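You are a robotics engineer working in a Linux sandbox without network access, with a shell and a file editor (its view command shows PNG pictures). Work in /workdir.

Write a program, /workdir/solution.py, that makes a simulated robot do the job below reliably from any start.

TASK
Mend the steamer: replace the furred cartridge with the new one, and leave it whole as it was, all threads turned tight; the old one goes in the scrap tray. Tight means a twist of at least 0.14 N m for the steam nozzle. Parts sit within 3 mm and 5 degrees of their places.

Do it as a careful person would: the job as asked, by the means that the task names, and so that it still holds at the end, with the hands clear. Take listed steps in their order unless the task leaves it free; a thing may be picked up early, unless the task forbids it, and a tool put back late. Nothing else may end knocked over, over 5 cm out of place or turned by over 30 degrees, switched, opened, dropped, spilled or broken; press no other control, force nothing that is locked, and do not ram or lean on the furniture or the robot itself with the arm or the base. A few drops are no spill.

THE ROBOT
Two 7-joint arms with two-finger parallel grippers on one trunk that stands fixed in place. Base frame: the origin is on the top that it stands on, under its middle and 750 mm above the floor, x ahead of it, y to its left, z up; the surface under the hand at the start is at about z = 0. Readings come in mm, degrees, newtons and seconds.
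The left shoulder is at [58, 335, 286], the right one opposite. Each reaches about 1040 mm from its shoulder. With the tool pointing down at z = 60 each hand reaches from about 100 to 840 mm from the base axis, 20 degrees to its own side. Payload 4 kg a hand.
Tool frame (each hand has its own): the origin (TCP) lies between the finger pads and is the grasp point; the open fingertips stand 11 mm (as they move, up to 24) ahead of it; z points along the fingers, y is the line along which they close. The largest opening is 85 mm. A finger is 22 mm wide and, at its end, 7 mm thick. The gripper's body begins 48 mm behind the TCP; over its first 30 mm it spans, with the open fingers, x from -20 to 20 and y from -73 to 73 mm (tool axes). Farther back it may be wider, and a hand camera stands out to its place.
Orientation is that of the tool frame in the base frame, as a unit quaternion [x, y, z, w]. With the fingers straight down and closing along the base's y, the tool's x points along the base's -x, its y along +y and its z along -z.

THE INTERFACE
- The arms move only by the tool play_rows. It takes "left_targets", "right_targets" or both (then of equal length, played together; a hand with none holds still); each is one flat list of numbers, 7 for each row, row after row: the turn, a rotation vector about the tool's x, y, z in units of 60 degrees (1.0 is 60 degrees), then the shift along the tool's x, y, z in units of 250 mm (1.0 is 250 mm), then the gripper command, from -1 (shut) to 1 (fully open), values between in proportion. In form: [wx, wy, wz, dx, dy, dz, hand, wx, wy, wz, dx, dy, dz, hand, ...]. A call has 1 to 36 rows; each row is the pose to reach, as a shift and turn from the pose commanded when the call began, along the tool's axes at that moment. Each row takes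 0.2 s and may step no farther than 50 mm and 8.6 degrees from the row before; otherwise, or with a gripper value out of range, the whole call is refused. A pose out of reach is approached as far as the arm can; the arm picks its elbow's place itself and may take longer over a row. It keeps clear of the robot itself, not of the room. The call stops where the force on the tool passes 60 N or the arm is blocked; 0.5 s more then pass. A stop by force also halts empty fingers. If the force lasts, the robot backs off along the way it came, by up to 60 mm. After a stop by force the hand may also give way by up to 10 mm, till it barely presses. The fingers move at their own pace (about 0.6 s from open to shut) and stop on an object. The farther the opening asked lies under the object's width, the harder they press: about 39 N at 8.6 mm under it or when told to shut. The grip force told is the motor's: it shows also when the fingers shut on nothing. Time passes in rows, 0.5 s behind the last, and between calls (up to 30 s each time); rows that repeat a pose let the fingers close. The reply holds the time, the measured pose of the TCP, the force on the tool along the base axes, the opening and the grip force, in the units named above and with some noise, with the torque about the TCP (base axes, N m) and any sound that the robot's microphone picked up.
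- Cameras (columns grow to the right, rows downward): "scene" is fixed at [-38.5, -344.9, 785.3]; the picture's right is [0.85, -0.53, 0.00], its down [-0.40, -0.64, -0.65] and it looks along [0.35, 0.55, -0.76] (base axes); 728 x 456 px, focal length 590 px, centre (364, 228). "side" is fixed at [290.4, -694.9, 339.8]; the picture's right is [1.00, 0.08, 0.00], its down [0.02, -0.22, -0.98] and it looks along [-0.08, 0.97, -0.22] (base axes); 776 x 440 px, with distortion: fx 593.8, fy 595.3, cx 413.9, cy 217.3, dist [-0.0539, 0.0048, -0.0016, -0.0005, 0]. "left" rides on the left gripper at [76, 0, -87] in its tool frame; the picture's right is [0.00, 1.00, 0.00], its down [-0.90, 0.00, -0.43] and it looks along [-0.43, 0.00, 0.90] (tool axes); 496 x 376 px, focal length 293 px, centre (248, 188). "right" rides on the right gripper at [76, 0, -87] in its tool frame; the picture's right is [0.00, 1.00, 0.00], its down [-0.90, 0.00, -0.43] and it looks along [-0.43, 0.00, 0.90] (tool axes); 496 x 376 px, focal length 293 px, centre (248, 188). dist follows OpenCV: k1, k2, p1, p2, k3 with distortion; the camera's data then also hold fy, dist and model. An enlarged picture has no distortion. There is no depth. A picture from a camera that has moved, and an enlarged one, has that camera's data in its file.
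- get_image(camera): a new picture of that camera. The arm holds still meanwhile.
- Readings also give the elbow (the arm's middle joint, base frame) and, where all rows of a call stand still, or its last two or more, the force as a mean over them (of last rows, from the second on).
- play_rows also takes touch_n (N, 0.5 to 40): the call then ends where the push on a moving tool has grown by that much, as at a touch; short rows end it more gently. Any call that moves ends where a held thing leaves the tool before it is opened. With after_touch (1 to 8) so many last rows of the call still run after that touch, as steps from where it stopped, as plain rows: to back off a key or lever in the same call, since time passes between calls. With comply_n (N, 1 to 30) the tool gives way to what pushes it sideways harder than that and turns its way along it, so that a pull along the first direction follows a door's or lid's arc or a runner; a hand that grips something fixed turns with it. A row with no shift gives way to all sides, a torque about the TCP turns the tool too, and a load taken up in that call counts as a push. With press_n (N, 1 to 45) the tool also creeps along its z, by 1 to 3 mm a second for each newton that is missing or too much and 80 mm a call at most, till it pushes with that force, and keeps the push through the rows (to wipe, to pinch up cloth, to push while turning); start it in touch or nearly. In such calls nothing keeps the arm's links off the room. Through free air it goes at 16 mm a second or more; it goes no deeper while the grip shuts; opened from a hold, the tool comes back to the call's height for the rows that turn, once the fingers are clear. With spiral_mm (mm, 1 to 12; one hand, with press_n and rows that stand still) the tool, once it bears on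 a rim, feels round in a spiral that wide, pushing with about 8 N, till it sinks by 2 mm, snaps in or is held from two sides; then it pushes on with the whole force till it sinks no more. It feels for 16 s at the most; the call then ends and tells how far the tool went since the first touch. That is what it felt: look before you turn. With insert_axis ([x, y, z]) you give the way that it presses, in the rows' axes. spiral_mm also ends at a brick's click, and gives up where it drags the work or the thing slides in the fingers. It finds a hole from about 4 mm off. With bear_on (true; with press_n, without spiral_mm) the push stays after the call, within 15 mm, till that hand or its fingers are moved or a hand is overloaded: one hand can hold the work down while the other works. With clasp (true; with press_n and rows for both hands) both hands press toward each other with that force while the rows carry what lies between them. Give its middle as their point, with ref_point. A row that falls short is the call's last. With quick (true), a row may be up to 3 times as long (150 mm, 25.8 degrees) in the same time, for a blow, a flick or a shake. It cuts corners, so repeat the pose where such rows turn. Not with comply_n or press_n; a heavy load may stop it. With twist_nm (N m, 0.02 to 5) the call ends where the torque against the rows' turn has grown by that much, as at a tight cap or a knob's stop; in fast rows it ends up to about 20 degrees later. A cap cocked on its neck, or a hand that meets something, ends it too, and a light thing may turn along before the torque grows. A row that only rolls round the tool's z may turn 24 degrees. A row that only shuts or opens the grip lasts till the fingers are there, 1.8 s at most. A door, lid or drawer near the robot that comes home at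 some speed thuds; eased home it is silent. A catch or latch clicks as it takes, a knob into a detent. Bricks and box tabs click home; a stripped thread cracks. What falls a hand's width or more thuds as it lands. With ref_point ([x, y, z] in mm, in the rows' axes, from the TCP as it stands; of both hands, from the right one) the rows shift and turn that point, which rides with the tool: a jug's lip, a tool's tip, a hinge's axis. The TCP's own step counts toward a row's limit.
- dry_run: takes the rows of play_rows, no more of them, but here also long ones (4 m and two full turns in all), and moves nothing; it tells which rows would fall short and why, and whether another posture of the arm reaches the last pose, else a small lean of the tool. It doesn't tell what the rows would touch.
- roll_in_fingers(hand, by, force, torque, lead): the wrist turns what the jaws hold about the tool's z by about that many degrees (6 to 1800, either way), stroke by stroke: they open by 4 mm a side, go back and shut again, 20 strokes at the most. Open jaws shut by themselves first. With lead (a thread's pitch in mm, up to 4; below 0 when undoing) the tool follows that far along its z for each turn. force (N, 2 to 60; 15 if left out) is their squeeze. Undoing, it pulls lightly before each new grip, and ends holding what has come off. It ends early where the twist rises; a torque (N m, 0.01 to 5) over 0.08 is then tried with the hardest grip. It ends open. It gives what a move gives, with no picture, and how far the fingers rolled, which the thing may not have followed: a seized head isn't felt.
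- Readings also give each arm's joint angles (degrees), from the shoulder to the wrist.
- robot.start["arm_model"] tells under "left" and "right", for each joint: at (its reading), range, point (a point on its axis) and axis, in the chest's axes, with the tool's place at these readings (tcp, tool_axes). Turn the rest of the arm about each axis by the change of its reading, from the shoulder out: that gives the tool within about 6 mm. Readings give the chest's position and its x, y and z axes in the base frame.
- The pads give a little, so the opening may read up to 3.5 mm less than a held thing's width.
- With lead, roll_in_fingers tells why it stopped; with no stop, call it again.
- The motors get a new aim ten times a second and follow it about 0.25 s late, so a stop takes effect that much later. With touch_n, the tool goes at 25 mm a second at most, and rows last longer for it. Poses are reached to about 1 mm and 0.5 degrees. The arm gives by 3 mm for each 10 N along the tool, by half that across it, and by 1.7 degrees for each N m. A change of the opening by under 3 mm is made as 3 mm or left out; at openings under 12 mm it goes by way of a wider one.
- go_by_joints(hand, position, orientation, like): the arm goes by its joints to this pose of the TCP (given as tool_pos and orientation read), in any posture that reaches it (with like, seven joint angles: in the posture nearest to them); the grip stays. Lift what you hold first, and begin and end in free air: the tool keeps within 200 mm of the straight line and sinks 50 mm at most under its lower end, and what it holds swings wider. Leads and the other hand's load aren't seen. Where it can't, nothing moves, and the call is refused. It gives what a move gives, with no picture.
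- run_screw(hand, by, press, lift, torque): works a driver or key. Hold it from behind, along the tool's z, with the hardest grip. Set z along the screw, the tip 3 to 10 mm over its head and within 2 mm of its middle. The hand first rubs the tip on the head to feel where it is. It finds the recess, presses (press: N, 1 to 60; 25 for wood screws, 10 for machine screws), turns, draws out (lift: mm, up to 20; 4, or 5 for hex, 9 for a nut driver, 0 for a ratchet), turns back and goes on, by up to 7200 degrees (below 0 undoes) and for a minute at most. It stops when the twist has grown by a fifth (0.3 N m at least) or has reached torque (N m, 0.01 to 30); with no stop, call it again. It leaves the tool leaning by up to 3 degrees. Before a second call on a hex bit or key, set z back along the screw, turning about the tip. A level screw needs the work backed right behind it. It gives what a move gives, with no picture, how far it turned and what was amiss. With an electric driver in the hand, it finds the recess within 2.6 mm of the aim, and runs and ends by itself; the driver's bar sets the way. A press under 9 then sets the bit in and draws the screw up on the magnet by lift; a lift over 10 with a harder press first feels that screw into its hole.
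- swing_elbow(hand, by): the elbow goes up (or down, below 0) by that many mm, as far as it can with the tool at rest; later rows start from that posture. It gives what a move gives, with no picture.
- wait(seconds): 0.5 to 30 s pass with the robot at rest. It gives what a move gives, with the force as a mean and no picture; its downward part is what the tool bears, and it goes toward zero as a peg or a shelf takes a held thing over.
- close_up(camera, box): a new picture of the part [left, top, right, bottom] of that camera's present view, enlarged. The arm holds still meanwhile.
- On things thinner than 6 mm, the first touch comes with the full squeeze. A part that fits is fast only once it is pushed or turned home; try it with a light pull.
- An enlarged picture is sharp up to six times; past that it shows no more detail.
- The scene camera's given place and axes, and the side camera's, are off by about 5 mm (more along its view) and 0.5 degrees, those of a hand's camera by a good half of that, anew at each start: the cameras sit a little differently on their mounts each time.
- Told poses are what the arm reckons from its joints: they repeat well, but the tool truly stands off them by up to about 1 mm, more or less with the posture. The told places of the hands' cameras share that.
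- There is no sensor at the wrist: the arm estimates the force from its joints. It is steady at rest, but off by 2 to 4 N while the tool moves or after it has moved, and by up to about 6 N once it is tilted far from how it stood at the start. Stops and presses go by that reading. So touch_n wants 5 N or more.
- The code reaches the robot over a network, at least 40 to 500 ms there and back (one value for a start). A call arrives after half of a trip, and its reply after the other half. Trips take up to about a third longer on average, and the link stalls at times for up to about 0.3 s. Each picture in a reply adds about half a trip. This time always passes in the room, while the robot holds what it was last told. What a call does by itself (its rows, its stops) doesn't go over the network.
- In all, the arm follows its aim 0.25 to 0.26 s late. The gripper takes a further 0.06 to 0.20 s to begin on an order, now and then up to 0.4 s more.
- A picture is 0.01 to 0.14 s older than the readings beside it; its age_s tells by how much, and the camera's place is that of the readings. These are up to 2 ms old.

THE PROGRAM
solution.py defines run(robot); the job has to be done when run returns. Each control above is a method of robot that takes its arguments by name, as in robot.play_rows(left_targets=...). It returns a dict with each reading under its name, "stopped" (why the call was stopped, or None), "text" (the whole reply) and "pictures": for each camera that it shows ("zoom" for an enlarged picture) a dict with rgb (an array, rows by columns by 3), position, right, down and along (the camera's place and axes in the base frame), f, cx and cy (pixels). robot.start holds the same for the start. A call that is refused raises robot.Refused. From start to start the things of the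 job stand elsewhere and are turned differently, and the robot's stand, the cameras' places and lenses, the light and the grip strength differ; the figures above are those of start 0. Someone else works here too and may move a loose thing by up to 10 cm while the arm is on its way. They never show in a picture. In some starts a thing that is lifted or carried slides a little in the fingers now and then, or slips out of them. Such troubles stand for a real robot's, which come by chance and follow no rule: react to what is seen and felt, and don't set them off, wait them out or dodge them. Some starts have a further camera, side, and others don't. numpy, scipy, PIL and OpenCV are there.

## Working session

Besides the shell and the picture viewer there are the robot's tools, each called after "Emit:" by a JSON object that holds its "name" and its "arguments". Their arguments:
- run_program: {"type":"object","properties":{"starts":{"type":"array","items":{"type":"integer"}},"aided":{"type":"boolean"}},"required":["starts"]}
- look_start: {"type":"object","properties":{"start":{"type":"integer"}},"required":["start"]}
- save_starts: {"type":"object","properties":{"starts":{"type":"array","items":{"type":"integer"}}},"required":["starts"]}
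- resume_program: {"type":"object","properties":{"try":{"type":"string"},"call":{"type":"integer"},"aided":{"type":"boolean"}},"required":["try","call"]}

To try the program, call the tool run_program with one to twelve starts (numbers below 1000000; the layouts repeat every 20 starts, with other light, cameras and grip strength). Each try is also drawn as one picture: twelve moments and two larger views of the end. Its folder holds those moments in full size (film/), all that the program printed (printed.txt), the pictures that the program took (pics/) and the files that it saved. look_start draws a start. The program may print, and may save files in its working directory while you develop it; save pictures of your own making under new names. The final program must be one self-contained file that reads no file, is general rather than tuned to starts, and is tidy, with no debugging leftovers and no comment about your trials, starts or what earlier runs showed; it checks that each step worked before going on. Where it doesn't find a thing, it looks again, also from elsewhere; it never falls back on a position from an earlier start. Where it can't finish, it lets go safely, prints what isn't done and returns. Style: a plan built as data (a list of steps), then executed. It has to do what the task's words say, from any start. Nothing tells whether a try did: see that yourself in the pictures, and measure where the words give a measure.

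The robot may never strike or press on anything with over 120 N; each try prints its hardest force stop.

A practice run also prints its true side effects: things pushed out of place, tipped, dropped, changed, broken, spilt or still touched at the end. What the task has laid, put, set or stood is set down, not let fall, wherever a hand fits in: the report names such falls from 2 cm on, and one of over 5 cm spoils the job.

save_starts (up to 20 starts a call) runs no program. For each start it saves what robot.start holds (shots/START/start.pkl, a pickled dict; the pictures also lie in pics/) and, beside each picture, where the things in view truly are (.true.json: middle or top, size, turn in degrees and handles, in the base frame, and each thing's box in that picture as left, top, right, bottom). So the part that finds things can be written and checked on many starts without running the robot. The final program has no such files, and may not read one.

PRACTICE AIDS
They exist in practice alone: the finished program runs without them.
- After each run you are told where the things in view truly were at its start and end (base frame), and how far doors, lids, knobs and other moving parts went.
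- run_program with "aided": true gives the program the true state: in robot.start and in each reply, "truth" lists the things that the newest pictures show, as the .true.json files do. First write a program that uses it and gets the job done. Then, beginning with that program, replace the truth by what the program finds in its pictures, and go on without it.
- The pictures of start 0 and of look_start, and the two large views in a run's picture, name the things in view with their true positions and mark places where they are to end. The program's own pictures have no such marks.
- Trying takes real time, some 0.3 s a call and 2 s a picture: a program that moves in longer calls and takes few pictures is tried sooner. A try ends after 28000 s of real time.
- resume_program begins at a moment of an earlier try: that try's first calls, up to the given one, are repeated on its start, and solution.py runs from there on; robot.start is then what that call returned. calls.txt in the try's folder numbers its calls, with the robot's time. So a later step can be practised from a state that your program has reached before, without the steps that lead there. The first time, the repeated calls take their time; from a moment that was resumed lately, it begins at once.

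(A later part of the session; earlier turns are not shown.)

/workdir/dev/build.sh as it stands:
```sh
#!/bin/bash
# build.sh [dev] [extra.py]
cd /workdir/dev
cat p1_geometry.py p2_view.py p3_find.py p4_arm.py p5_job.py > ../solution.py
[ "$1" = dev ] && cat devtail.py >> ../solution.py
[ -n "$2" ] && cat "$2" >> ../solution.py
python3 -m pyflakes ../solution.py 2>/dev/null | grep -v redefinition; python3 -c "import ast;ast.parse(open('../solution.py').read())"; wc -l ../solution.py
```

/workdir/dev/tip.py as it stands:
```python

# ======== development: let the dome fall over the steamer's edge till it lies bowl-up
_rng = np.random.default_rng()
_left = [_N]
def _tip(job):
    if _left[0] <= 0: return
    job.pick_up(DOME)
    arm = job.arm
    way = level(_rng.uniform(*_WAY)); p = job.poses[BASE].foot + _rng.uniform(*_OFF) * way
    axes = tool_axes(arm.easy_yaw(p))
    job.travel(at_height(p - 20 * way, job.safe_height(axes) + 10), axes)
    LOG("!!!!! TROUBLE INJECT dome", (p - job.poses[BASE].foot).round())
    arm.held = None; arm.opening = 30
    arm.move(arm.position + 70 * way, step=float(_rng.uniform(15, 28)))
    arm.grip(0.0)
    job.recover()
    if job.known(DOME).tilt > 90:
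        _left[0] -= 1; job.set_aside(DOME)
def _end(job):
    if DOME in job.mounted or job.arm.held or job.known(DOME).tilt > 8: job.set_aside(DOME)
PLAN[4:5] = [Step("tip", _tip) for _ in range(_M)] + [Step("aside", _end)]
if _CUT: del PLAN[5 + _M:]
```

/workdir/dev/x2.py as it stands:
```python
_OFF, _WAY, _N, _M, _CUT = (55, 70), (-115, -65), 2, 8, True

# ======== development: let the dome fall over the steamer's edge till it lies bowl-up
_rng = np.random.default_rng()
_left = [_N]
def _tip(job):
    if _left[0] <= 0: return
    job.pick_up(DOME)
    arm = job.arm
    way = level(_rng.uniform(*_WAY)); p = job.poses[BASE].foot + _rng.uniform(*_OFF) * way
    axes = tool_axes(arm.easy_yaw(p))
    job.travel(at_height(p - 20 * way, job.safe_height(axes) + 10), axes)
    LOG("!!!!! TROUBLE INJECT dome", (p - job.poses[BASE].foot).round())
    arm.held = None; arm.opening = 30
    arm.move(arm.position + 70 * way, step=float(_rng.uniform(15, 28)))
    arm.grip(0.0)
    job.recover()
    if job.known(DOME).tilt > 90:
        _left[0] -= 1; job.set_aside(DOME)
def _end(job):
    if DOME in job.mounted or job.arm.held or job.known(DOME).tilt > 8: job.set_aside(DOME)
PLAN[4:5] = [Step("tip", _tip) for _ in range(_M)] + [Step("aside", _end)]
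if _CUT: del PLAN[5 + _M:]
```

```bash
cd /workdir/dev; cat p1_geometry.py; sed -n 1,130p p3_find.py
```

```text
"""Mends the steamer: dome off, nozzle off, cartridge changed, nozzle tight, dome on.

Lengths are in mm, angles in degrees, forces in N and torques in N m.
"""

import contextlib
import itertools
import re
from collections import namedtuple

import cv2
import numpy as np
from scipy import ndimage
from scipy.optimize import least_squares
from scipy.spatial import cKDTree
from scipy.spatial.transform import Rotation

# ---------------------------------------------------------------- geometry

UP = np.array([0.0, 0.0, 1.0])


def unit(vector):
    return np.asarray(vector, float) / max(np.linalg.norm(vector), 1e-12)


def wrapped(angle):
    return (angle + 180) % 360 - 180


def turn(vector):
    """The rotation matrix of a rotation vector."""
    return Rotation.from_rotvec(np.asarray(vector, float), degrees=True).as_matrix()


def turn_between(axes, other):
    """The rotation vector, in the first axes, that leads to the other axes."""
    return Rotation.from_matrix(axes.T @ other).as_rotvec(degrees=True)


def angle_between(a, b):
    return float(np.degrees(np.arccos(np.clip(unit(a) @ unit(b), -1, 1))))


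def swing(a, b):
    """The shortest rotation vector that takes one direction to another."""
    return unit(np.cross(a, b)) * angle_between(a, b)


def level(bearing):
    """The level direction with this bearing."""
    return turn(bearing * UP)[:, 0]


def bearing_of(direction):
    return float(np.degrees(np.arctan2(direction[1], direction[0])))


def tool_axes(yaw, lean=(0, 0, 0)):
    """Fingers down and then leant; at yaw 0 the camera is on the side of the robot."""
    return turn(lean) @ turn(yaw * UP) @ np.diag([-1.0, 1.0, -1.0])


def finger_axes(fingers, closing):
    """The tool's axes with the fingers pointing, and closing, in these directions."""
    return np.column_stack([np.cross(closing, fingers), closing, fingers])


def yaw_and_lean(axes):
    lean = swing(-UP, axes[:, 2])
    return bearing_of(turn(-lean) @ -axes[:, 0]), lean


def axes_round(axis):
    """Right-handed axes whose third one is the given direction."""
    side = unit(np.cross([0, 1, 0] if abs(axis[1]) < 0.9 else [1, 0, 0], axis))
    return np.column_stack([side, np.cross(axis, side), axis])


def at_height(point, z):
    return np.array([point[0], point[1], z], float)


def apart(a, b):
    """The distance of two points as seen from above."""
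    return float(np.hypot(a[0] - b[0], a[1] - b[1]))


def circles(rings, count=72):
    """Points on circles round the z axis, each given by its radius and height."""
    angles = np.linspace(0, 2 * np.pi, count, endpoint=False)
    return np.vstack([np.column_stack([r * np.cos(angles), r * np.sin(angles), [h] * count])
                      for r, h in rings])


def corners(box):
    return np.array(list(itertools.product(*np.transpose(box))))


class Pose:
    """Where a round part is: the middle of its foot and the way its top points."""

    def __init__(self, foot, axis=UP):
        self.foot, self.axis = np.array(foot, float), unit(axis)

    @property
    def tilt(self):
        return angle_between(self.axis, UP)

    def at(self, height):
        return self.foot + height * self.axis

    def place(self, points):
        """Points of the part's own frame, where they are with the part in this pose."""
        return self.foot + points @ axes_round(self.axis).T

    def moved(self, position, axes):
        return Pose(position + axes @ self.foot, axes @ self.axis)

    def seen_from(self, position, axes):
        return Pose(axes.T @ (self.foot - position), axes.T @ self.axis)

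    def near(self, other, height, distance, angle):
        """Whether the point at a height, and the axis, are nearly those of another pose."""
        return (np.linalg.norm(self.at(height) - other.at(height)) < distance
                and angle_between(self.axis, other.axis) < angle)

    def flipped(self, length):
        return Pose(self.at(length), -self.axis)


# ---------------------------------------------------------------- the steamer's parts

class Part:
    """A part: how it looks, the room it takes, where it is held and where it belongs."""

    def __init__(self, name, shapes, profile, seat_z=0.0, grip_at=0.0, width=0.0,
                 tilts=(90, 55)):
        self.name, self.shapes, self.middle = name, shapes, shapes[0].middle
        self.radius, self.length = np.max(profile, axis=0)
        shares = np.arange(0, len(profile) - 0.9, 1 / 8)
        self.surface = circles(np.column_stack(
            [np.interp(shares, range(len(profile)), column) for column in zip(*profile)]), 48)
        self.seat_z = seat_z        # its foot over the table in the whole steamer
        self.grip_at = grip_at      # the grasp point over its foot
        self.width = width          # between the fingers
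        self.tilts = tilts          # how it may lie or lean when it does not stand


PLATE_Z, NECK_Z = 60.0, 72.0
NOZZLE_LOOSE_Z, THREAD_LEAD = 67.5, 3.0 / 360
DOME_WALL, BOWL_UP_TILT = 7.0, 138.0
TRAY_SIDES, TRAY_RIM_Z, TRAY_FLOOR_Z = (100.0, 120.0), 30.0, 4.0

NECK = Shape("yellow", 0.04, [(22.7, 63), (22.7, 70), (21.6, NECK_Z)])
KNOB = Shape("dark", 0.12, [(15.7, 84.5), (15.7, 85.3), (13.9, 103), (13.1, 105.1), (11, 106)],
             shown_at=(0, 110))
KNOB_FOOT = Shape("dark", 0.08, [(15.4, 83), (15.4, 83.2)], shown_at=(110, 180))
DOME_MOUTH = Shape("dark", 0.04, [(82, 0), (82, 0.2)], shown_at=(90, 180))
DOME_HOLES = Holes([(38.6, 78.2, 12), (54.3, 69.2, 18), (67.4, 57, 22), (77.2, 40.5, 26)])
NOZZLE_BODY = Shape("dark", 0.08, [(26.5, 0), (27.6, 1.6), (27.6, 39.2), (25.8, 44.7), (5, 45.6)])
NOZZLE_TIP = Shape("yellow", 0.04, [(4.5, 46.5), (4.2, 52)], shown_at=(0, 88))
NOZZLE_MOUTH = Shape("dark", 0.06, [(23.5, 0), (23.5, 0.2)], shown_at=(125, 180))
CARTRIDGE_RINGS = [(16.1, 0), (17.1, 2.2), (17.1, 67.7), (15.5, 70)]
CARTRIDGE_PROFILE = [(17, 0), (17, 70), (0, 70)]

BASE = Part("base", [NECK], [(95, 0), (95, 52), (80, PLATE_Z), (23, PLATE_Z), (23, NECK_Z)])
DOME = Part("dome", [KNOB, DOME_HOLES, KNOB_FOOT, DOME_MOUTH],
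            [(85.5, 0), (77, 41), (54, 70), (16, 86), (14, 106)],
            seat_z=52.0, grip_at=110.0, width=27.0, tilts=(22, 45))
NOZZLE = Part("nozzle", [NOZZLE_BODY, NOZZLE_TIP, NOZZLE_MOUTH], [(27.5, 0), (27.5, 43), (4, 51)],
              seat_z=PLATE_Z, grip_at=34.0, width=54.5, tilts=(90, 55, 20))
OLD = Part("old cartridge", [Solid("yellow", 0.04, CARTRIDGE_RINGS)], CARTRIDGE_PROFILE,
           seat_z=27.0, grip_at=70.0, width=34.0)
NEW = Part("new cartridge", [Shape("blue", 0.05, CARTRIDGE_RINGS, striped=(5, 32))],
           CARTRIDGE_PROFILE, seat_z=27.0, grip_at=70.0, width=34.0)
CARTRIDGES = (OLD, NEW)


# ---------------------------------------------------------------- finding things

def leeway(shifts, turns=(0, 0, 0), axes=np.eye(3)):
    """How far a pose may be off along and about each of the axes, as rows for fit."""
    rows = np.diag([*shifts, *turns]) @ np.kron(np.eye(2), axes.T)
    return rows[rows.any(1)]


ON_LEVEL = leeway((20, 20, 0), (0, 0, 20))
UPRIGHT = leeway((20, 20, 20))
ANY_WAY = leeway((20, 20, 20), (20, 20, 20))


def fit(view, shapes, pose, freedom, reaches=(7, 4, 2, 1)):
    """Moves a pose till the shapes lie on what the view shows.

    Returns the pose and its quality: the share of the shapes that the view bears out.
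    """
    start, pivot, amounts = pose, shapes[0].middle, np.zeros(len(freedom))
    facing = [shape for shape in shapes if shape.faces(view, pose)]

    def posed(values):
        change = values @ freedom
        axis = turn(change[3:]) @ start.axis
        return Pose(start.at(pivot) + change[:3] - pivot * axis, axis)

    def misses(values):
        nudged = posed(values)
        moved = nudged.foot + (points - pose.foot) @ turn(swing(pose.axis, nudged.axis)).T
        return ((view.project(moved) - pixels) * normals).sum(1) / view.scale(pose.at(pivot))

    def cost(values, soft):
        off = misses(values)
        return np.append(np.sign(off) * soft * np.sqrt(np.log1p((off / soft) ** 2)), 0.3 * values)

    for reach in reaches:
        matches = [shape.match(view, pose, reach) for shape in facing]
        points, normals, pixels = (np.vstack(column) for column in list(zip(*matches))[:3])
        if len(points) < 15:
            return pose, 0.0
        amounts = least_squares(cost, amounts, args=[0.2 * reach], max_nfev=12, ftol=1e-3).x
        left_over, pose = misses(amounts), posed(amounts)
    borne_out = np.abs(left_over) < max(0.7, 0.8 / view.scale(pose.at(pivot)))
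    groups = np.split(borne_out, np.cumsum([len(match.points) for match in matches])[:-1])
    shares = [min(group.sum() / match.expected, 1) for group, match in zip(groups, matches)]
    trust = 0.79 if len(facing) == 1 < len(shapes) else 1   # a bare outline has no way up
    return pose, trust * float(np.mean(shares) + np.min(shares)) / 2


def best(fits):
    return max(fits, key=lambda entry: entry[1])


def blobs(view, measure, contrast):
    """The convex outlines of the patches that stand out in a measure, at several levels."""
    if view.blocked.all():
        return
    values = np.where(view.blocked > 0, -np.inf, view.measures[measure])
    lowest, highest = np.percentile(values[view.blocked == 0], [50, 99.95])
    for threshold in np.linspace(lowest + contrast, max(highest, lowest + contrast), 8)[:-1]:
        mask = cv2.morphologyEx((values > threshold).astype(np.uint8), cv2.MORPH_OPEN,
                                np.ones((3, 3), np.uint8))
        for contour in cv2.findContours(mask, cv2.RETR_LIST, cv2.CHAIN_APPROX_SIMPLE)[0]:
            if cv2.contourArea(contour) > 60:
                yield cv2.convexHull(contour)[:, 0].astype(np.float32)


def resting(view, part, shape, blob, z, axis):
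    """The pose in which a part rests on a level, with a shape's middle behind that of a patch."""
    pose = Pose(np.zeros(3), axis)
    height = z + pose.at(shape.middle)[2] - pose.place(part.surface[::2])[:, 2].min()
    return Pose(view.on_level(cv2.minAreaRect(blob)[0], height) - shape.middle * axis, axis)


def guesses(view, part, levels, any_way):
    """Poses of a part, on the given levels, that cover a patch of its colour; best first."""
    body, scored = part.shapes[0], []
    for blob, z in itertools.product(blobs(view, body.measure, body.contrast), levels):
        _, sides, angle = cv2.minAreaRect(
            view.on_level(blob, z + body.middle)[:, :2].astype(np.float32))
        if not 1.2 * body.radius < min(sides) < 3.2 * body.radius:
```

```bash
cd /workdir/dev; (echo '_OFF, _WAY, _N, _M, _CUT = (55, 70), (-115, -65), 2, 8, True'; cat tip.py) > x2.py; ./build.sh dev x2.py; cat sm.py | head -40; cat lg.sh
```

```text
1786 ../solution.py
"""sm.py RUNNO: one short summary for each try of a run"""
import glob,sys,re,os
import numpy as np
for d in sorted(glob.glob(f'/workdir/runs/{sys.argv[1]}_start*'),key=lambda s:int(s.split('start')[-1])):
    L=open(d+'/log.txt').read().split('\n'); out=[]
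    def F(l): return np.array(re.search(r'F=\[([^\]]*)\]',l).group(1).split(),float)
    pull=[F(l)[2] for l in L if 'scrap>pick_up ' in l and 'F=' in l][:1]
    lat=[np.hypot(*F(l)[:2]) for l in L if 'wind>roll' in l and 'F=' in l] or [0]
    tw=[re.search(r'Tz=(\S+)',l).group(1) for l in L if 'tighten' in l and 'Tz=' in l]
    pr=[f"{float(l.split()[1]):.1f}" for l in L if 'PROUD' in l]
    yaw=re.findall(r'(?:MOUNT|SIGHT base).*yaw=(-?\d+)','\n'.join(L))
    t=re.findall(r' t=([\d.]+)','\n'.join(L))[-1]
    print(os.path.basename(d),'t',t,'pull',*pull,'lat %.1f'%max(lat),'tw',*tw[-4:],'proud',*pr,'yaw',*yaw[:1],*yaw[-1:],'spiral' if any('spiral_mm' in l for l in L) else '','HO' if any('hand_over' in l for l in L) else '',*re.findall(r'heard: (\w+)','\n'.join(L)))
    n=''
    for l in L:
        if l[:1]=='#': n=l.split()[0]
        if 'TROUBLE' in l or 'Error' in l: print('    ',n,l[:150].replace('!!!!! TROUBLE',''))
#!/bin/bash
# lg.sh RUN [from [to [width]]]: the log without routine moves
f=/workdir/runs/$1/log.txt
awk -v a=${2:-0} -v b=${3:-99999} '/^#[0-9]/{n=substr($1,2)+0} n>=a&&n<=b' $f | grep -v "^  dry.*every row\| pic " | sed -e "s/the commanded pose[^']*//; s/the force on the tool changed by as much as was asked/TOUCH/; s/stopped in row \([0-9]*\) ([a-z]* hand)/row\1/; s/  */ /g; s/[a-z_>]*>\([a-z_]*>[a-z_]*\) /\1 /" | cut -c1-${4:-230}
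```

Emit:
{"name": "run_program", "arguments": {"starts": [47,52,44,49], "aided": true}}

```text
start 47: the program ran to its end; ended at 1023 s after 567 calls; force stops 0; side effects: none; picture: runs/042_start47/film.png
truly, at the start (base frame, mm): cap steamer middle [295.0, -56.0, 36.0], turned -73.0 degrees; new cartridge middle [192.0, 238.0, 43.0], turned 153.0 degrees; steam dome middle [295.0, -56.0, 105.0], turned -73.0 degrees; scrap tray top [377.0, 274.0, 4.0], turned -96.0 degrees; cap steamer leaflet middle [558.0, -30.0, 133.0], turned -96.0 degrees; scrap tray middle [377.0, 274.0, 15.0], turned -96.0 degrees; spray bottle trigger middle [587.0, -451.0, 225.0], turned to -0.0 degrees (shut 0.0, open 20.0); cartridge board middle [231.0, 222.0, 12.0], turned -64.0 degrees; box lid middle [263.0, 508.0, 100.0], turned -88.0 degrees; baseball cap middle [294.0, 505.0, 74.0], its own corners [[165.0, 584.0, 38.0], [165.0, 441.0, 27.0], [373.0, 430.0, 60.0], [370.0, 566.0, 82.0]], 71% lying open; storage box middle [263.0, 508.0, 50.0], turned -88.0 degrees; baseball cap middle [272.0, 514.0, 49.0], its own corners [[123.0, 580.0, 15.0], [133.0, 430.0, 13.0], [343.0, 438.0, 15.0], [400.0, 607.0, 62.0]], 68% lying open
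truly, at the end (base frame, mm): cap steamer middle [295.0, -56.0, 36.0], turned -73.0 degrees; new cartridge middle [192.0, 238.0, 43.0], turned 153.0 degrees; steam nozzle middle [295.0, -56.0, 86.0], turned -73.0 degrees; steam dome middle [375.0, -325.0, 48.0], turned -54.0 degrees; scrap tray top [377.0, 274.0, 4.0], turned -96.0 degrees; box lid middle [263.0, 508.0, 100.0], turned -88.0 degrees; lid of the empty box middle [495.0, -665.0, 100.0], turned -92.0 degrees; baseball cap middle [294.0, 505.0, 74.0], its own corners [[165.0, 584.0, 38.0], [165.0, 441.0, 27.0], [373.0, 430.0, 60.0], [370.0, 566.0, 82.0]], 71% lying open; spray bottle trigger middle [587.0, -451.0, 225.0], turned to -0.0 degrees (shut 0.0, open 20.0); storage box middle [263.0, 508.0, 50.0], turned -88.0 degrees; lint roller roll middle [222.0, -607.0, 26.0], turned to 0.0 degrees (shut 0.0, open 360.0); baseball cap middle [272.0, 514.0, 49.0], its own corners [[123.0, 580.0, 15.0], [133.0, 430.0, 13.0], [343.0, 438.0, 15.0], [400.0, 607.0, 62.0]], 68% lying open; lint roller middle [215.0, -658.0, 26.0], turned 82.0 degrees; empty storage box middle [495.0, -665.0, 50.0], turned -92.0 degrees; sponge middle [390.0, -485.0, 16.0]; cap brush middle [209.0, -428.0, 16.0], turned -62.0 degrees
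truly, parts that move: spray bottle trigger turns from 0 (shut) to 20 (open) degrees: -0 at the start, -0 to -0 on the way, -0 at the end; lint roller roll turns from 0 (shut) to 360 (open) degrees: 0 at the start, 0 to 0 on the way, 0 at the end
tip: the dome is nowhere to be seen
tip: the dome is nowhere to be seen
tip: the dome is nowhere to be seen
tip: the dome is nowhere to be seen
tip: the dome is nowhere to be seen
tip: the dome is nowhere to be seen
tip: the dome is nowhere to be seen
tip: the dome is nowhere to be seen
tip: the dome is nowhere to be seen
tip: the dome is nowhere to be seen
Not done: tip; tip; tip; tip; tip; tip; tip; aside

start 52: the program ran to its end; ended at 1280 s after 805 calls; force stops 0; side effects: cap brush was pushed out of place; picture: runs/042_start52/film.png
truly, at the start (base frame, mm): cap steamer middle [317.0, -69.0, 36.0], turned -54.0 degrees; new cartridge middle [188.0, 111.0, 17.0], turned 29.0 degrees; steam dome middle [317.0, -69.0, 105.0], turned -54.0 degrees; scrap tray top [336.0, 242.0, 4.0], turned -103.0 degrees; spray bottle trigger middle [587.0, -451.0, 225.0], turned to -0.0 degrees (shut 0.0, open 20.0); scrap tray middle [336.0, 242.0, 15.0], turned -103.0 degrees; cap steamer leaflet middle [560.0, 15.0, 133.0], turned -90.0 degrees; spray bottle middle [600.0, -485.0, 135.0], turned -70.0 degrees; sponge middle [390.0, -485.0, 16.0]; box lid middle [263.0, 508.0, 100.0], turned -88.0 degrees; cartridge board middle [176.0, 212.0, 12.0], turned -59.0 degrees; baseball cap middle [294.0, 505.0, 74.0], its own corners [[165.0, 584.0, 38.0], [165.0, 441.0, 27.0], [373.0, 430.0, 60.0], [370.0, 566.0, 82.0]], 71% lying open; storage box middle [263.0, 508.0, 50.0], turned -88.0 degrees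; cap brush middle [209.0, -428.0, 16.0], turned -62.0 degrees; baseball cap middle [272.0, 514.0, 49.0], its own corners [[123.0, 580.0, 15.0], [133.0, 430.0, 13.0], [343.0, 438.0, 15.0], [400.0, 607.0, 62.0]], 68% lying open
truly, at the end (base frame, mm): cap steamer middle [316.0, -69.0, 36.0], turned -54.0 degrees; new cartridge middle [188.0, 111.0, 17.0], turned 29.0 degrees; steam nozzle middle [316.0, -69.0, 86.0], turned -53.0 degrees; steam dome middle [274.0, -353.0, 48.0], turned -100.0 degrees; scrap tray top [336.0, 242.0, 4.0], turned -103.0 degrees; box lid middle [263.0, 508.0, 100.0], turned -88.0 degrees; lid of the empty box middle [495.0, -665.0, 100.0], turned -92.0 degrees; baseball cap middle [294.0, 505.0, 74.0], its own corners [[165.0, 584.0, 38.0], [165.0, 441.0, 27.0], [373.0, 430.0, 60.0], [370.0, 566.0, 82.0]], 71% lying open; spray bottle trigger middle [587.0, -451.0, 225.0], turned to -0.0 degrees (shut 0.0, open 20.0); storage box middle [263.0, 508.0, 50.0], turned -88.0 degrees; lint roller roll middle [222.0, -607.0, 26.0], turned to 0.0 degrees (shut 0.0, open 360.0); baseball cap middle [272.0, 514.0, 49.0], its own corners [[123.0, 580.0, 15.0], [133.0, 430.0, 13.0], [343.0, 438.0, 15.0], [400.0, 607.0, 62.0]], 68% lying open; lint roller middle [215.0, -658.0, 26.0], turned 82.0 degrees; empty storage box middle [495.0, -665.0, 50.0], turned -92.0 degrees; sponge middle [390.0, -485.0, 16.0]; cap brush middle [180.0, -480.0, 16.0], turned -4.0 degrees
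truly, parts that move: spray bottle trigger turns from 0 (shut) to 20 (open) degrees: -0 at the start, -0 to -0 on the way, -0 at the end; lint roller roll turns from 0 (shut) to 360 (open) degrees: 0 at the start, 0 to 0 on the way, 0 at the end
tip: the dome is nowhere to be seen
tip: the dome is nowhere to be seen
tip: the dome is nowhere to be seen
tip: the dome is nowhere to be seen
tip: the dome is nowhere to be seen
tip: the dome is nowhere to be seen
tip: the dome is nowhere to be seen
tip: the dome is nowhere to be seen
tip: the dome is nowhere to be seen
tip: the dome is nowhere to be seen
tip: the dome is nowhere to be seen
tip: the dome is nowhere to be seen
tip: the dome is nowhere to be seen
Not done: tip; tip; tip; tip; tip; tip; aside

start 44: the program ran to its end; ended at 1124 s after 610 calls; force stops 0; side effects: none; picture: runs/042_start44/film.png
truly, at the start (base frame, mm): cap steamer middle [313.0, -14.0, 36.0], turned -54.0 degrees; new cartridge middle [256.0, 244.0, 43.0], turned 20.0 degrees; steam dome middle [313.0, -14.0, 105.0], turned -54.0 degrees; scrap tray top [368.0, 268.0, 4.0], turned -85.0 degrees; scrap tray middle [368.0, 268.0, 15.0], turned -85.0 degrees; cap steamer leaflet middle [569.0, 14.0, 133.0], turned -88.0 degrees; box lid middle [263.0, 508.0, 100.0], turned -88.0 degrees; cartridge board middle [224.0, 216.0, 12.0], turned -93.0 degrees; spray bottle trigger middle [587.0, -451.0, 225.0], turned to -0.0 degrees (shut 0.0, open 20.0); baseball cap middle [294.0, 505.0, 74.0], its own corners [[165.0, 584.0, 38.0], [165.0, 441.0, 27.0], [373.0, 430.0, 60.0], [370.0, 566.0, 82.0]], 71% lying open; storage box middle [263.0, 508.0, 50.0], turned -88.0 degrees; baseball cap middle [272.0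, 514.0, 49.0], its own corners [[123.0, 580.0, 15.0], [133.0, 430.0, 13.0], [343.0, 438.0, 15.0], [400.0, 607.0, 62.0]], 68% lying open; spray bottle middle [600.0, -485.0, 135.0], turned -70.0 degrees
truly, at the end (base frame, mm): cap steamer middle [313.0, -14.0, 36.0], turned -54.0 degrees; new cartridge middle [256.0, 244.0, 43.0], turned 20.0 degrees; steam nozzle middle [313.0, -14.0, 86.0], turned -54.0 degrees; steam dome middle [287.0, -299.0, 48.0], turned 151.0 degrees; scrap tray top [368.0, 268.0, 4.0], turned -85.0 degrees; box lid middle [263.0, 508.0, 100.0], turned -88.0 degrees; lid of the empty box middle [495.0, -665.0, 100.0], turned -92.0 degrees; baseball cap middle [294.0, 505.0, 74.0], its own corners [[165.0, 584.0, 38.0], [165.0, 441.0, 27.0], [373.0, 430.0, 60.0], [370.0, 566.0, 82.0]], 71% lying open; spray bottle trigger middle [587.0, -451.0, 225.0], turned to -0.0 degrees (shut 0.0, open 20.0); storage box middle [263.0, 508.0, 50.0], turned -88.0 degrees; lint roller roll middle [222.0, -607.0, 26.0], turned to 0.0 degrees (shut 0.0, open 360.0); baseball cap middle [272.0, 514.0, 49.0], its own corners [[123.0, 580.0, 15.0], [133.0, 430.0, 13.0], [343.0, 438.0, 15.0], [400.0, 607.0, 62.0]], 68% lying open; lint roller middle [215.0, -658.0, 26.0], turned 82.0 degrees; empty storage box middle [495.0, -665.0, 50.0], turned -92.0 degrees; sponge middle [390.0, -485.0, 16.0]; cap brush middle [209.0, -428.0, 16.0], turned -62.0 degrees
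truly, parts that move: spray bottle trigger turns from 0 (shut) to 20 (open) degrees: -0 at the start, -0 to -0 on the way, -0 at the end; lint roller roll turns from 0 (shut) to 360 (open) degrees: 0 at the start, 0 to 0 on the way, 0 at the end
tip: the dome is nowhere to be seen
tip: the dome is nowhere to be seen
tip: the dome is nowhere to be seen
tip: the dome is nowhere to be seen
tip: the dome is nowhere to be seen
tip: the dome is nowhere to be seen
tip: the dome is nowhere to be seen
tip: the dome is nowhere to be seen
tip: the dome is nowhere to be seen
tip: the dome is nowhere to be seen
Not done: tip; tip; tip; tip; tip; aside

start 49: the program ran to its end; ended at 406 s after 280 calls; force stops 0; side effects: none; picture: runs/042_start49/film.png
truly, at the start (base frame, mm): cap steamer middle [230.0, 21.0, 36.0], turned -131.0 degrees; new cartridge middle [184.0, 339.0, 43.0], turned 114.0 degrees; steam dome middle [230.0, 21.0, 105.0], turned -131.0 degrees; scrap tray top [356.0, 359.0, 4.0], turned -84.0 degrees; box lid middle [263.0, 608.0, 100.0], turned -88.0 degrees; baseball cap middle [294.0, 605.0, 74.0], its own corners [[165.0, 684.0, 38.0], [165.0, 541.0, 27.0], [373.0, 530.0, 60.0], [370.0, 666.0, 82.0]], 71% lying open; scrap tray middle [356.0, 359.0, 15.0], turned -84.0 degrees; storage box middle [263.0, 608.0, 50.0], turned -88.0 degrees; baseball cap middle [272.0, 614.0, 49.0], its own corners [[123.0, 680.0, 15.0], [133.0, 530.0, 13.0], [343.0, 538.0, 15.0], [400.0, 707.0, 62.0]], 68% lying open; cap steamer leaflet middle [571.0, 150.0, 133.0], turned -86.0 degrees; cartridge board middle [225.0, 320.0, 12.0], turned -76.0 degrees; spray bottle trigger middle [587.0, -351.0, 225.0], turned to -0.0 degrees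 (shut 0.0, open 20.0)
truly, at the end (base frame, mm): cap steamer middle [229.0, 21.0, 36.0], turned -131.0 degrees; new cartridge middle [184.0, 339.0, 43.0], turned 114.0 degrees; steam dome middle [369.0, -171.0, 53.0], turned 163.0 degrees; scrap tray top [356.0, 359.0, 4.0], turned -84.0 degrees; sponge middle [393.0, -389.0, 16.0]; cap brush middle [209.0, -328.0, 16.0], turned -62.0 degrees; box lid middle [263.0, 608.0, 100.0], turned -88.0 degrees; spray bottle trigger middle [587.0, -351.0, 225.0], turned to -0.0 degrees (shut 0.0, open 20.0); baseball cap middle [294.0, 605.0, 74.0], its own corners [[165.0, 684.0, 38.0], [165.0, 541.0, 27.0], [373.0, 530.0, 60.0], [370.0, 666.0, 82.0]], 71% lying open; spray bottle middle [600.0, -385.0, 135.0], turned -70.0 degrees; storage box middle [263.0, 608.0, 50.0], turned -88.0 degrees; baseball cap middle [272.0, 614.0, 49.0], its own corners [[123.0, 680.0, 15.0], [133.0, 530.0, 13.0], [343.0, 538.0, 15.0], [400.0, 707.0, 62.0]], 68% lying open; cap steamer leaflet middle [571.0, 150.0, 133.0], turned -86.0 degrees; lint roller roll middle [222.0, -507.0, 26.0], turned to 0.0 degrees (shut 0.0, open 360.0); lid of the empty box middle [495.0, -565.0, 100.0], turned -92.0 degrees; empty storage box middle [495.0, -565.0, 50.0], turned -92.0 degrees
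truly, parts that move: spray bottle trigger turns from 0 (shut) to 20 (open) degrees: -0 at the start, -0 to -0 on the way, -0 at the end; lint roller roll turns from 0 (shut) to 360 (open) degrees: 0 at the start, 0 to 0 on the way, 0 at the end
tip: the fingers met something on their way to the dome
The steamer is mended.
```

```bash
cd /workdir/dev; for s in 47 52 44 49; do echo == $s; grep -n "TROUBLE\|=====\|SIGHT\|CHOICE\|HOLD" ../runs/042_start$s/log.txt | cut -c1-190 | awk '/INJECT/{c++} c>=1' | head -24; done
```

```text
== 47
75:!!!!! TROUBLE INJECT dome [ 23. -54.   0.]
82:   SIGHT dome False 81 0.15 0.37 TRUE c=[393.0, -311.0, 48.0] tilt=138 yaw=172.0
84:   SIGHT dome False 81 0.26 0.26 TRUE c=[393.0, -311.0, 48.0] tilt=138 yaw=172.0
86:   SIGHT dome False 53 0.14 0.25 TRUE c=[393.0, -311.0, 48.0] tilt=138 yaw=172.0
88:   SIGHT dome False 69 0.16 0.24 TRUE c=[393.0, -311.0, 48.0] tilt=138 yaw=172.0
92:   SIGHT dome False 57 0.1 0.26 TRUE c=[393.0, -311.0, 48.0] tilt=138 yaw=172.0
94:   SIGHT dome False 81 0.24 0.24 TRUE c=[393.0, -311.0, 48.0] tilt=138 yaw=172.0
96:   SIGHT dome False 41 0.18 0.18 TRUE c=[393.0, -311.0, 48.0] tilt=138 yaw=172.0
98:   SIGHT dome False 17 0.0 0.26 TRUE c=[393.0, -311.0, 48.0] tilt=138 yaw=172.0
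102:   SIGHT dome False 81 0.1 0.34 TRUE c=[393.0, -311.0, 48.0] tilt=138 yaw=172.0
104:   SIGHT dome False 81 0.17 0.31 TRUE c=[393.0, -311.0, 48.0] tilt=138 yaw=172.0
106:   SIGHT dome False 81 0.11 0.29 TRUE c=[393.0, -311.0, 48.0] tilt=138 yaw=172.0
108:   SIGHT dome False 3 0.21 0.34 TRUE c=[393.0, -311.0, 48.0] tilt=138 yaw=172.0
112:   SIGHT dome False 81 0.12 0.19 TRUE c=[393.0, -311.0, 48.0] tilt=138 yaw=172.0
114:   SIGHT dome False 81 0.12 0.41 TRUE c=[393.0, -311.0, 48.0] tilt=138 yaw=172.0
116:   SIGHT dome False 61 0.18 0.18 TRUE c=[393.0, -311.0, 48.0] tilt=138 yaw=172.0
118:   SIGHT dome False 81 0.18 0.21 TRUE c=[393.0, -311.0, 48.0] tilt=138 yaw=172.0
122:   SIGHT dome False 81 0.16 0.24 TRUE c=[393.0, -311.0, 48.0] tilt=138 yaw=172.0
124:   SIGHT dome False 67 0.13 0.19 TRUE c=[393.0, -311.0, 48.0] tilt=138 yaw=172.0
126:   SIGHT dome False 47 0.11 0.28 TRUE c=[393.0, -311.0, 48.0] tilt=138 yaw=172.0
128:   SIGHT dome False 9 0.0 0.0 TRUE c=[393.0, -311.0, 48.0] tilt=138 yaw=172.0
132:   SIGHT dome False 55 0.1 0.14 TRUE c=[393.0, -311.0, 48.0] tilt=138 yaw=172.0
134:   SIGHT dome False 81 0.1 0.22 TRUE c=[393.0, -311.0, 48.0] tilt=138 yaw=172.0
136:   SIGHT dome False 75 0.12 0.23 TRUE c=[393.0, -311.0, 48.0] tilt=138 yaw=172.0
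== 52
70:!!!!! TROUBLE INJECT dome [ 18. -57.   0.]
77:   SIGHT dome False 61 0.14 0.25 TRUE c=[426.0, -340.0, 48.0] tilt=138 yaw=125.0
79:   SIGHT dome False 65 0.12 0.2 TRUE c=[426.0, -340.0, 48.0] tilt=138 yaw=125.0
81:   SIGHT dome False 57 0.28 0.28 TRUE c=[426.0, -340.0, 48.0] tilt=138 yaw=125.0
85:   SIGHT dome False 81 0.15 0.16 TRUE c=[426.0, -340.0, 48.0] tilt=138 yaw=125.0
87:   SIGHT dome False 81 0.27 0.27 TRUE c=[426.0, -340.0, 48.0] tilt=138 yaw=125.0
89:   SIGHT dome False 39 0.18 0.19 TRUE c=[426.0, -340.0, 48.0] tilt=138 yaw=125.0
91:   SIGHT dome False 81 0.09 0.33 TRUE c=[426.0, -340.0, 48.0] tilt=138 yaw=125.0
95:   SIGHT dome False 81 0.06 0.31 TRUE c=[426.0, -340.0, 48.0] tilt=138 yaw=125.0
97:   SIGHT dome False 81 0.22 0.28 TRUE c=[426.0, -340.0, 48.0] tilt=138 yaw=125.0
99:   SIGHT dome False 81 0.11 0.26 TRUE c=[426.0, -340.0, 48.0] tilt=138 yaw=125.0
101:   SIGHT dome False 81 0.17 0.33 TRUE c=[426.0, -340.0, 48.0] tilt=138 yaw=125.0
105:   SIGHT dome False 81 0.13 0.32 TRUE c=[426.0, -340.0, 48.0] tilt=138 yaw=125.0
107:   SIGHT dome False 55 0.25 0.25 TRUE c=[426.0, -340.0, 48.0] tilt=138 yaw=125.0
109:   SIGHT dome False 81 0.14 0.29 TRUE c=[426.0, -340.0, 48.0] tilt=138 yaw=125.0
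111:   SIGHT dome False 81 0.3 0.36 TRUE c=[426.0, -340.0, 48.0] tilt=138 yaw=125.0
115:   SIGHT dome False 81 0.19 0.38 TRUE c=[426.0, -340.0, 48.0] tilt=138 yaw=125.0
117:   SIGHT dome False 81 0.34 0.35 TRUE c=[426.0, -340.0, 48.0] tilt=138 yaw=125.0
119:   SIGHT dome False 1 0.0 0.0 TRUE c=[426.0, -340.0, 48.0] tilt=138 yaw=125.0
121:   SIGHT dome False 81 0.22 0.22 TRUE c=[426.0, -340.0, 48.0] tilt=138 yaw=125.0
125:   SIGHT dome False 81 0.14 0.25 TRUE c=[426.0, -340.0, 48.0] tilt=138 yaw=125.0
127:   SIGHT dome False 81 0.15 0.32 TRUE c=[426.0, -340.0, 48.0] tilt=138 yaw=125.0
129:   SIGHT dome False 81 0.08 0.32 TRUE c=[426.0, -340.0, 48.0] tilt=138 yaw=125.0
131:   SIGHT dome False 5 0.14 0.15 TRUE c=[426.0, -340.0, 48.0] tilt=138 yaw=125.0
== 44
79:!!!!! TROUBLE INJECT dome [  8. -65.   0.]
86:   SIGHT dome True 1 0.87 0.87 [324.15 -82.31  93.37] tilt=37.6 TRUE c=[324.0, -83.0, 94.0] tilt=38 yaw=-55.0
87:===== tip
89:   CHOICE take the dome right -10.2 [ 329.98 -116.62  138.51] opening 49.0 tilt 38
93:   SIGHT dome True 1 0.96 0.96 [324.02 -82.41  93.5 ] tilt=38.0 TRUE c=[324.0, -83.0, 94.0] tilt=38 yaw=-55.0
97:   SIGHT dome True 1 0.94 0.94 [323.89 -82.53  93.11] tilt=38.0 TRUE c=[324.0, -83.0, 94.0] tilt=38 yaw=-55.0
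104:!!!!! TROUBLE INJECT dome [ -6. -64.   0.]
111:   SIGHT dome False 81 0.27 0.27 TRUE c=[287.0, -299.0, 48.0] tilt=138 yaw=41.0
113:   SIGHT dome False 65 0.17 0.2 TRUE c=[287.0, -299.0, 48.0] tilt=138 yaw=41.0
115:   SIGHT dome False 69 0.25 0.26 TRUE c=[287.0, -299.0, 48.0] tilt=138 yaw=41.0
119:   SIGHT dome False 81 0.28 0.29 TRUE c=[287.0, -299.0, 48.0] tilt=138 yaw=41.0
121:   SIGHT dome False 41 0.0 0.33 TRUE c=[287.0, -299.0, 48.0] tilt=138 yaw=41.0
123:   SIGHT dome False 37 0.25 0.25 TRUE c=[287.0, -299.0, 48.0] tilt=138 yaw=41.0
125:   SIGHT dome False 51 0.14 0.14 TRUE c=[287.0, -299.0, 48.0] tilt=138 yaw=41.0
129:   SIGHT dome False 81 0.28 0.28 TRUE c=[287.0, -299.0, 48.0] tilt=138 yaw=41.0
131:   SIGHT dome False 81 0.17 0.33 TRUE c=[287.0, -299.0, 48.0] tilt=138 yaw=41.0
133:   SIGHT dome False 81 0.16 0.33 TRUE c=[287.0, -299.0, 48.0] tilt=138 yaw=41.0
135:   SIGHT dome False 81 0.11 0.36 TRUE c=[287.0, -299.0, 48.0] tilt=138 yaw=41.0
139:   SIGHT dome False 63 0.19 0.19 TRUE c=[287.0, -299.0, 48.0] tilt=138 yaw=41.0
141:   SIGHT dome False 43 0.09 0.15 TRUE c=[287.0, -299.0, 48.0] tilt=138 yaw=41.0
143:   SIGHT dome False 81 0.15 0.28 TRUE c=[287.0, -299.0, 48.0] tilt=138 yaw=41.0
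145:   SIGHT dome False 81 0.29 0.3 TRUE c=[287.0, -299.0, 48.0] tilt=138 yaw=41.0
149:   SIGHT dome False 81 0.21 0.21 TRUE c=[287.0, -299.0, 48.0] tilt=138 yaw=41.0
151:   SIGHT dome False 81 0.26 0.29 TRUE c=[287.0, -299.0, 48.0] tilt=138 yaw=41.0
== 49
112:!!!!! TROUBLE INJECT dome [-19. -56.   0.]
119:   SIGHT dome True 7 0.35 0.86 [204.41 -44.01  94.43] tilt=35.8 TRUE c=[204.0, -44.0, 94.0] tilt=37 yaw=-137.0
120:===== tip
125:   CHOICE take the dome right -9.7 [192.7  -72.35 144.22] opening 49.0 tilt 18
128:   SIGHT dome True 1 0.92 0.92 [204.12 -44.34  94.73] tilt=35.7 TRUE c=[204.0, -44.0, 94.0] tilt=37 yaw=-137.0
132:   SIGHT dome True 1 0.91 0.91 [204.31 -43.66  94.61] tilt=35.6 TRUE c=[204.0, -44.0, 94.0] tilt=37 yaw=-137.0
138:!!!!! TROUBLE INJECT dome [  4. -62.   0.]
145:   SIGHT dome True 19 0.8 0.9 [264.65 -36.39  95.8 ] tilt=33.7 TRUE c=[264.0, -37.0, 96.0] tilt=34 yaw=-153.0
146:===== tip
148:   CHOICE take the dome right -10.6 [280.97 -63.51 143.2 ] opening 49.0 tilt 34
151:   SIGHT dome True 1 0.99 0.99 [265.22 -36.94  96.06] tilt=34.1 TRUE c=[264.0, -37.0, 96.0] tilt=34 yaw=-153.0
155:   SIGHT dome True 1 0.94 0.94 [265.54 -36.6   96.11] tilt=34.0 TRUE c=[264.0, -37.0, 96.0] tilt=34 yaw=-153.0
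162:!!!!! TROUBLE INJECT dome [-19. -53.   0.]
169:   SIGHT dome True 59 0.32 0.82 [206.94 -45.12  94.41] tilt=36.4 TRUE c=[207.0, -45.0, 94.0] tilt=38 yaw=-152.0
170:===== tip
175:   CHOICE take the dome right -9.6 [196.23 -74.39 143.89] opening 49.0 tilt 19
178:   SIGHT dome True 1 0.94 0.94 [206.54 -45.5   94.31] tilt=36.5 TRUE c=[207.0, -45.0, 94.0] tilt=38 yaw=-152.0
182:   SIGHT dome True 1 0.93 0.93 [206.79 -45.14  94.56] tilt=36.2 TRUE c=[207.0, -45.0, 94.0] tilt=38 yaw=-152.0
188:!!!!! TROUBLE INJECT dome [ 18. -56.   0.]
195:   SIGHT dome True 1 0.89 0.89 [284.2  -20.17  95.39] tilt=35.6 TRUE c=[284.0, -20.0, 95.0] tilt=36 yaw=-161.0
196:===== tip
198:   CHOICE take the dome right -10.4 [310.51 -40.39 141.74] opening 49.0 tilt 36
202:   SIGHT dome True 1 1.0 1.0 [285.03 -20.3   95.21] tilt=35.8 TRUE c=[284.0, -20.0, 95.0] tilt=36 yaw=-161.0
206:   SIGHT dome True 1 0.97 0.97 [285.33 -20.15  95.43] tilt=35.8 TRUE c=[284.0, -20.0, 95.0] tilt=36 yaw=-161.0
```

```bash
cd /workdir/dev; ./lg.sh 042_start44 60 75 200 | head -30; sed -n 104,135p ../runs/042_start44/log.txt | cut -c1-140; ls ../runs/042_start44/pics | sed -n 1,5p; sed -n 130,258p p3_find.py | head -75; cat mont.py
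```

```text
#60 shut_on>grip r t=111.0 p=[312.7 -13.4 161.7] e=[-0.13 0.15 -0.3 ] y=-128 l=[-0.05 0.1 ] F=[-0.2 -1.2 0.1] Tz=-0.06 w=26.5 q7=-21 ['heard: pop']
#61 pick_up>lift r t=113.5 p=[313.2 -13.6 178.5] e=[ 0.37 -0.05 0.5 ] y=-128 l=[-0.05 0.1 ] F=[-1.2 -1.5 -2.7] Tz=-0.09 w=26.5 q7=-20 
#62 pick_up>lift r t=116.5 p=[312.8 -13.4 221.8] e=[-0.03 0.15 -0.2 ] y=-128 l=[-0.05 0.1 ] F=[-0.1 -1.6 -3.3] Tz=0.06 w=26.5 q7=-17 
#63 lift>rise r t=117.8 p=[312.9 -13.4 235. ] e=[0.08 0.12 0.13] y=-128 l=[-0.05 0.1 ] F=[ 0.3 -1.5 -1.9] Tz=-0.06 w=26.5 q7=-16 
#64 travel r t=119.0 p=[318.1 -59.1 245.2] e=[-0.3 0.01 0.33] y=-135 l=[ 0.04 -0.11] F=[-0.1 1.4 -0.4] Tz=-0.06 w=26.5 q7=-15 
!!!!! TROUBLE INJECT dome [ 8. -65. 0.]
#65 r t=120.9 p=[ 327.2 -128.5 245.1] e=[0.31 0.09 0.23] y=-135 l=[ 0.04 -0.11] F=[-0.8 -0.6 0.4] Tz=-0.16 w=29.9 q7=-1 
#66 grip r t=122.4 p=[ 327.2 -128. 245.1] e=[0.26 0.58 0.19] y=-135 l=[ 0. -0.] F=[-0.8 -0.3 0.4] Tz=-0.15 w=0.0 q7=-1 
#67 recover>grip r t=123.8 p=[ 327.2 -128. 245.1] e=[0.26 0.58 0.19] y=-135 l=[ 0. -0.] F=[-0.9 -0.3 0.4] Tz=-0.15 w=55.9 q7=-1 
#68 recover r t=125.7 p=[ 327. -128.6 295.7] e=[ 0.07 -0.02 0.79] y=-135 l=[-0.06 -0.15] F=[ 0.6 -0.5 -0.5] Tz=0.04 w=55.9 q7=2 
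 SIGHT dome True 1 0.87 0.87 [324.15 -82.31 93.37] tilt=37.6 TRUE c=[324.0, -83.0, 94.0] tilt=38 yaw=-55.0
===== tip
 CHOICE take the dome right -10.2 [ 329.98 -116.62 138.51] opening 49.0 tilt 38
#72 line_up>travel r t=129.8 p=[ 337.1 -158.8 195.1] e=[-0.03 -0.04 0.11] y=-132 l=[37.09 6.41] F=[0.7 0.2 2.5] Tz=-0.05 w=49.1 q7=64 
#73 travel>feel r t=130.9 p=[ 336.9 -158.5 193.9] e=[-0.23 0.26 -0.04] y=-132 l=[36.96 6.35] F=[-0.7 0. 3.1] Tz=-0.06 w=49.1 q7=64 {'touch_n': 10.0} 
 SIGHT dome True 1 0.96 0.96 [324.02 -82.41 93.5 ] tilt=38.0 TRUE c=[324.0, -83.0, 94.0] tilt=38 yaw=-55.0
#75 pick_up>grasp r t=132.6 p=[ 336.9 -158.6 193.8] e=[0.46 0.99 0.21] y=-132 l=[37.33 6.19] F=[ 0.1 -0.9 2.8] Tz=-0.14 w=49.1 q7=65 
!!!!! TROUBLE INJECT dome [ -6. -64.   0.]
#84  r t=153.7 p=[ 301.6 -127.1  246.4] e=[-0.06  0.    0.23] y=-134 l=[ 0.09 -0.21] F=[ 0.1 -0.4  0.2] Tz=0.06 w=30.4 q7=1  
#85 grip r t=155.2 p=[ 301.5 -127.1  246.2] e=[-0.15  0.   -0.01] y=-134 l=[ 0.09 -0.21] F=[ 0.2 -0.4  0.1] Tz=0.07 w=0.0 q7=1  
#86 recover>grip r t=156.7 p=[ 301.5 -127.1  246.2] e=[-0.15  0.   -0.01] y=-134 l=[ 0.09 -0.21] F=[ 0.1 -0.3  0.1] Tz=0.06 w=56.4 q7=1  
#87 recover r t=158.6 p=[ 301.1 -127.3  295.9] e=[-0.55 -0.11 -0.31] y=-134 l=[ 0.03 -0.36] F=[ 0.5 -1.2  0.7] Tz=-0.02 w=56.4 q7=4  
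#88 pic known>find>search
#89 pic known>find>search>shows_part>part_in>sight
   SIGHT dome False 81 0.27 0.27 TRUE c=[287.0, -299.0, 48.0] tilt=138 yaw=41.0
#90 pic known>find>search>shows_part>part_in>sight
   SIGHT dome False 65 0.17 0.2 TRUE c=[287.0, -299.0, 48.0] tilt=138 yaw=41.0
#91 pic known>find>search>shows_part>part_in>sight
   SIGHT dome False 69 0.25 0.26 TRUE c=[287.0, -299.0, 48.0] tilt=138 yaw=41.0
#92 known>find>search r t=170.0 p=[334.8  20.2 415.2] e=[-0.2  0.2  0.2] y=0 l=[-0.23 22.15] F=[ 0.8 -0.7  0.7] Tz=-0.01 w=56.4 q7=110  
#93 pic known>find>search
#94 pic known>find>search>shows_part>part_in>sight
   SIGHT dome False 81 0.28 0.29 TRUE c=[287.0, -299.0, 48.0] tilt=138 yaw=41.0
#95 pic known>find>search>shows_part>part_in>sight
   SIGHT dome False 41 0.0 0.33 TRUE c=[287.0, -299.0, 48.0] tilt=138 yaw=41.0
#96 pic known>find>search>shows_part>part_in>sight
   SIGHT dome False 37 0.25 0.25 TRUE c=[287.0, -299.0, 48.0] tilt=138 yaw=41.0
#97 pic known>find>search>shows_part>part_in>sight
   SIGHT dome False 51 0.14 0.14 TRUE c=[287.0, -299.0, 48.0] tilt=138 yaw=41.0
#98 known>find>search r t=179.5 p=[299.7 165.7 348.9] e=[-0.3  0.7 -1.1] y=-0 l=[-0.23 20.28] F=[ 0.8 -0.8  0.7] Tz=0.08 w=56.4 q7=104  
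#99 pic known>find>search
#100 pic known>find>search>shows_part>part_in>sight
   SIGHT dome False 81 0.28 0.28 TRUE c=[287.0, -299.0, 48.0] tilt=138 yaw=41.0
#101 pic known>find>search>shows_part>part_in>sight
   SIGHT dome False 81 0.17 0.33 TRUE c=[287.0, -299.0, 48.0] tilt=138 yaw=41.0
#102 pic known>find>search>shows_part>part_in>sight
   SIGHT dome False 81 0.16 0.33 TRUE c=[287.0, -299.0, 48.0] tilt=138 yaw=41.0
#103 pic known>find>search>shows_part>part_in>sight
   SIGHT dome False 81 0.11 0.36 TRUE c=[287.0, -299.0, 48.0] tilt=138 yaw=41.0
000_left.json
000_left.png
000_right.json
000_right.png
000_scene.json
        if not 1.2 * body.radius < min(sides) < 3.2 * body.radius:
            continue
        ways = [(body, UP)]
        if any_way:
            ways += [(body, turn(tilt * level(angle + bearing)) @ UP)
                     for bearing in range(0, 360, 45) for tilt in part.tilts]
            ways += [(shape, -UP) for shape in part.shapes if shape in (NOZZLE_BODY, NOZZLE_MOUTH)]
            ways += [(KNOB_FOOT, turn(BOWL_UP_TILT * level(bearing)) @ UP)
                     for bearing in range(0, 360, 20) if part is DOME]
        for shape, axis in ways:
            pose = resting(view, part, shape, blob, z, axis)
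            model = view.hull(pose.place(shape.points[::4]))[1]
            both = cv2.intersectConvexConvex(blob, model)[0]
            scored.append((both / (cv2.contourArea(blob) + cv2.contourArea(model) - both), pose))
    kept = []
    for overlap, pose in sorted(scored, key=lambda entry: -entry[0]):
        if overlap > 0.55 and not any(pose.near(other, body.middle, 8, 25) for other in kept):
            kept.append(pose)
    return kept


def spot(view, part, levels, freedom):
    """The pose of a part that a close view bears out best, and its quality."""
    found = (None, 0.0)
    for guess in guesses(view, part, levels, freedom is ANY_WAY)[:40]:
        guess = fit(view, part.shapes, guess, ON_LEVEL, reaches=(7, 3))[0]
        found = best([found, fit(view, part.shapes, guess, freedom, reaches=(3, 2, 1))])
        if found[1] > 0.85:
            break
    return found


def stripes_down(view, pose):
    """The new cartridge's pose, turned over if the white stripes show nearer to its top."""
    def blueness(heights):
        points = pose.place(circles([(NEW.radius, height) for height in heights]))
        outward = points - pose.foot - np.outer((points - pose.foot) @ pose.axis, pose.axis)
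        sight = view.position - points
        facing = (outward * sight).sum(1) > 0.15 * NEW.radius * np.linalg.norm(sight, axis=1)
        seen = view.project(points[facing & view.shows(points)])
        return view.sample(view.measures["blue"], seen).mean() if len(seen) > 30 else np.nan

    heights = np.arange(17, 28, 2)
    wrong = blueness(heights) > blueness(NEW.length - heights) + 0.015
    return pose.flipped(NEW.length) if wrong else pose


def spot_tray(view):
    """The corners of the red tray's rim, or None."""
    best, least = None, 22.0
    for blob in blobs(view, "red", 0.08):
        box = cv2.minAreaRect(view.on_level(blob, TRAY_RIM_Z)[:, :2].astype(np.float32))
        miss = np.abs(np.sort(box[1]) - TRAY_SIDES).max()
        if miss < least:
            best, least = np.array([at_height(xy, TRAY_RIM_Z) for xy in cv2.boxPoints(box)]), miss
    return best


class TableMap:
    """Where views have shown the table bare, and so the air before it empty.

    A sharp shadow looks like a thing, so it is mapped with several tolerances for edges.
    """

    TOLERANCES = (0.03, 0.05, 0.1, 0.15)
    CELL, ORIGIN, CELLS = 4.0, np.array([-100.0, -700.0]), (225, 350)
    PATCH, PASSAGE = 45.0, 18.0     # least radii of plain patches, and of what leads on from them

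    def __init__(self):
        self.bare = {tolerance: np.zeros(self.CELLS, bool) for tolerance in self.TOLERANCES}
        self.hidden = []    # for each view: its eye, and how far each cell is from a bare one

    def depth(self, cells):
        return self.CELL * ndimage.distance_transform_edt(cells)

import sys,cv2,numpy as np,glob,os
# mont.py cols width files...
cols=int(sys.argv[1]); W=int(sys.argv[2]); ims=[]
for f in sys.argv[3:]:
    im=cv2.imread(f); s=W/im.shape[1]; im=cv2.resize(im,None,fx=s,fy=s,interpolation=cv2.INTER_AREA if s<1 else cv2.INTER_CUBIC)
    cv2.putText(im,os.path.basename(f)[:-4],(4,14),0,0.5,(0,255,255),1); ims.append(im)
H=max(i.shape[0] for i in ims)
ims=[cv2.copyMakeBorder(i,0,H-i.shape[0],0,W-i.shape[1],0) for i in ims]
while len(ims)%cols: ims.append(ims[0]*0)
cv2.imwrite('/tmp/a.png',np.vstack([np.hstack(ims[k:k+cols]) for k in range(0,len(ims),cols)]))
```

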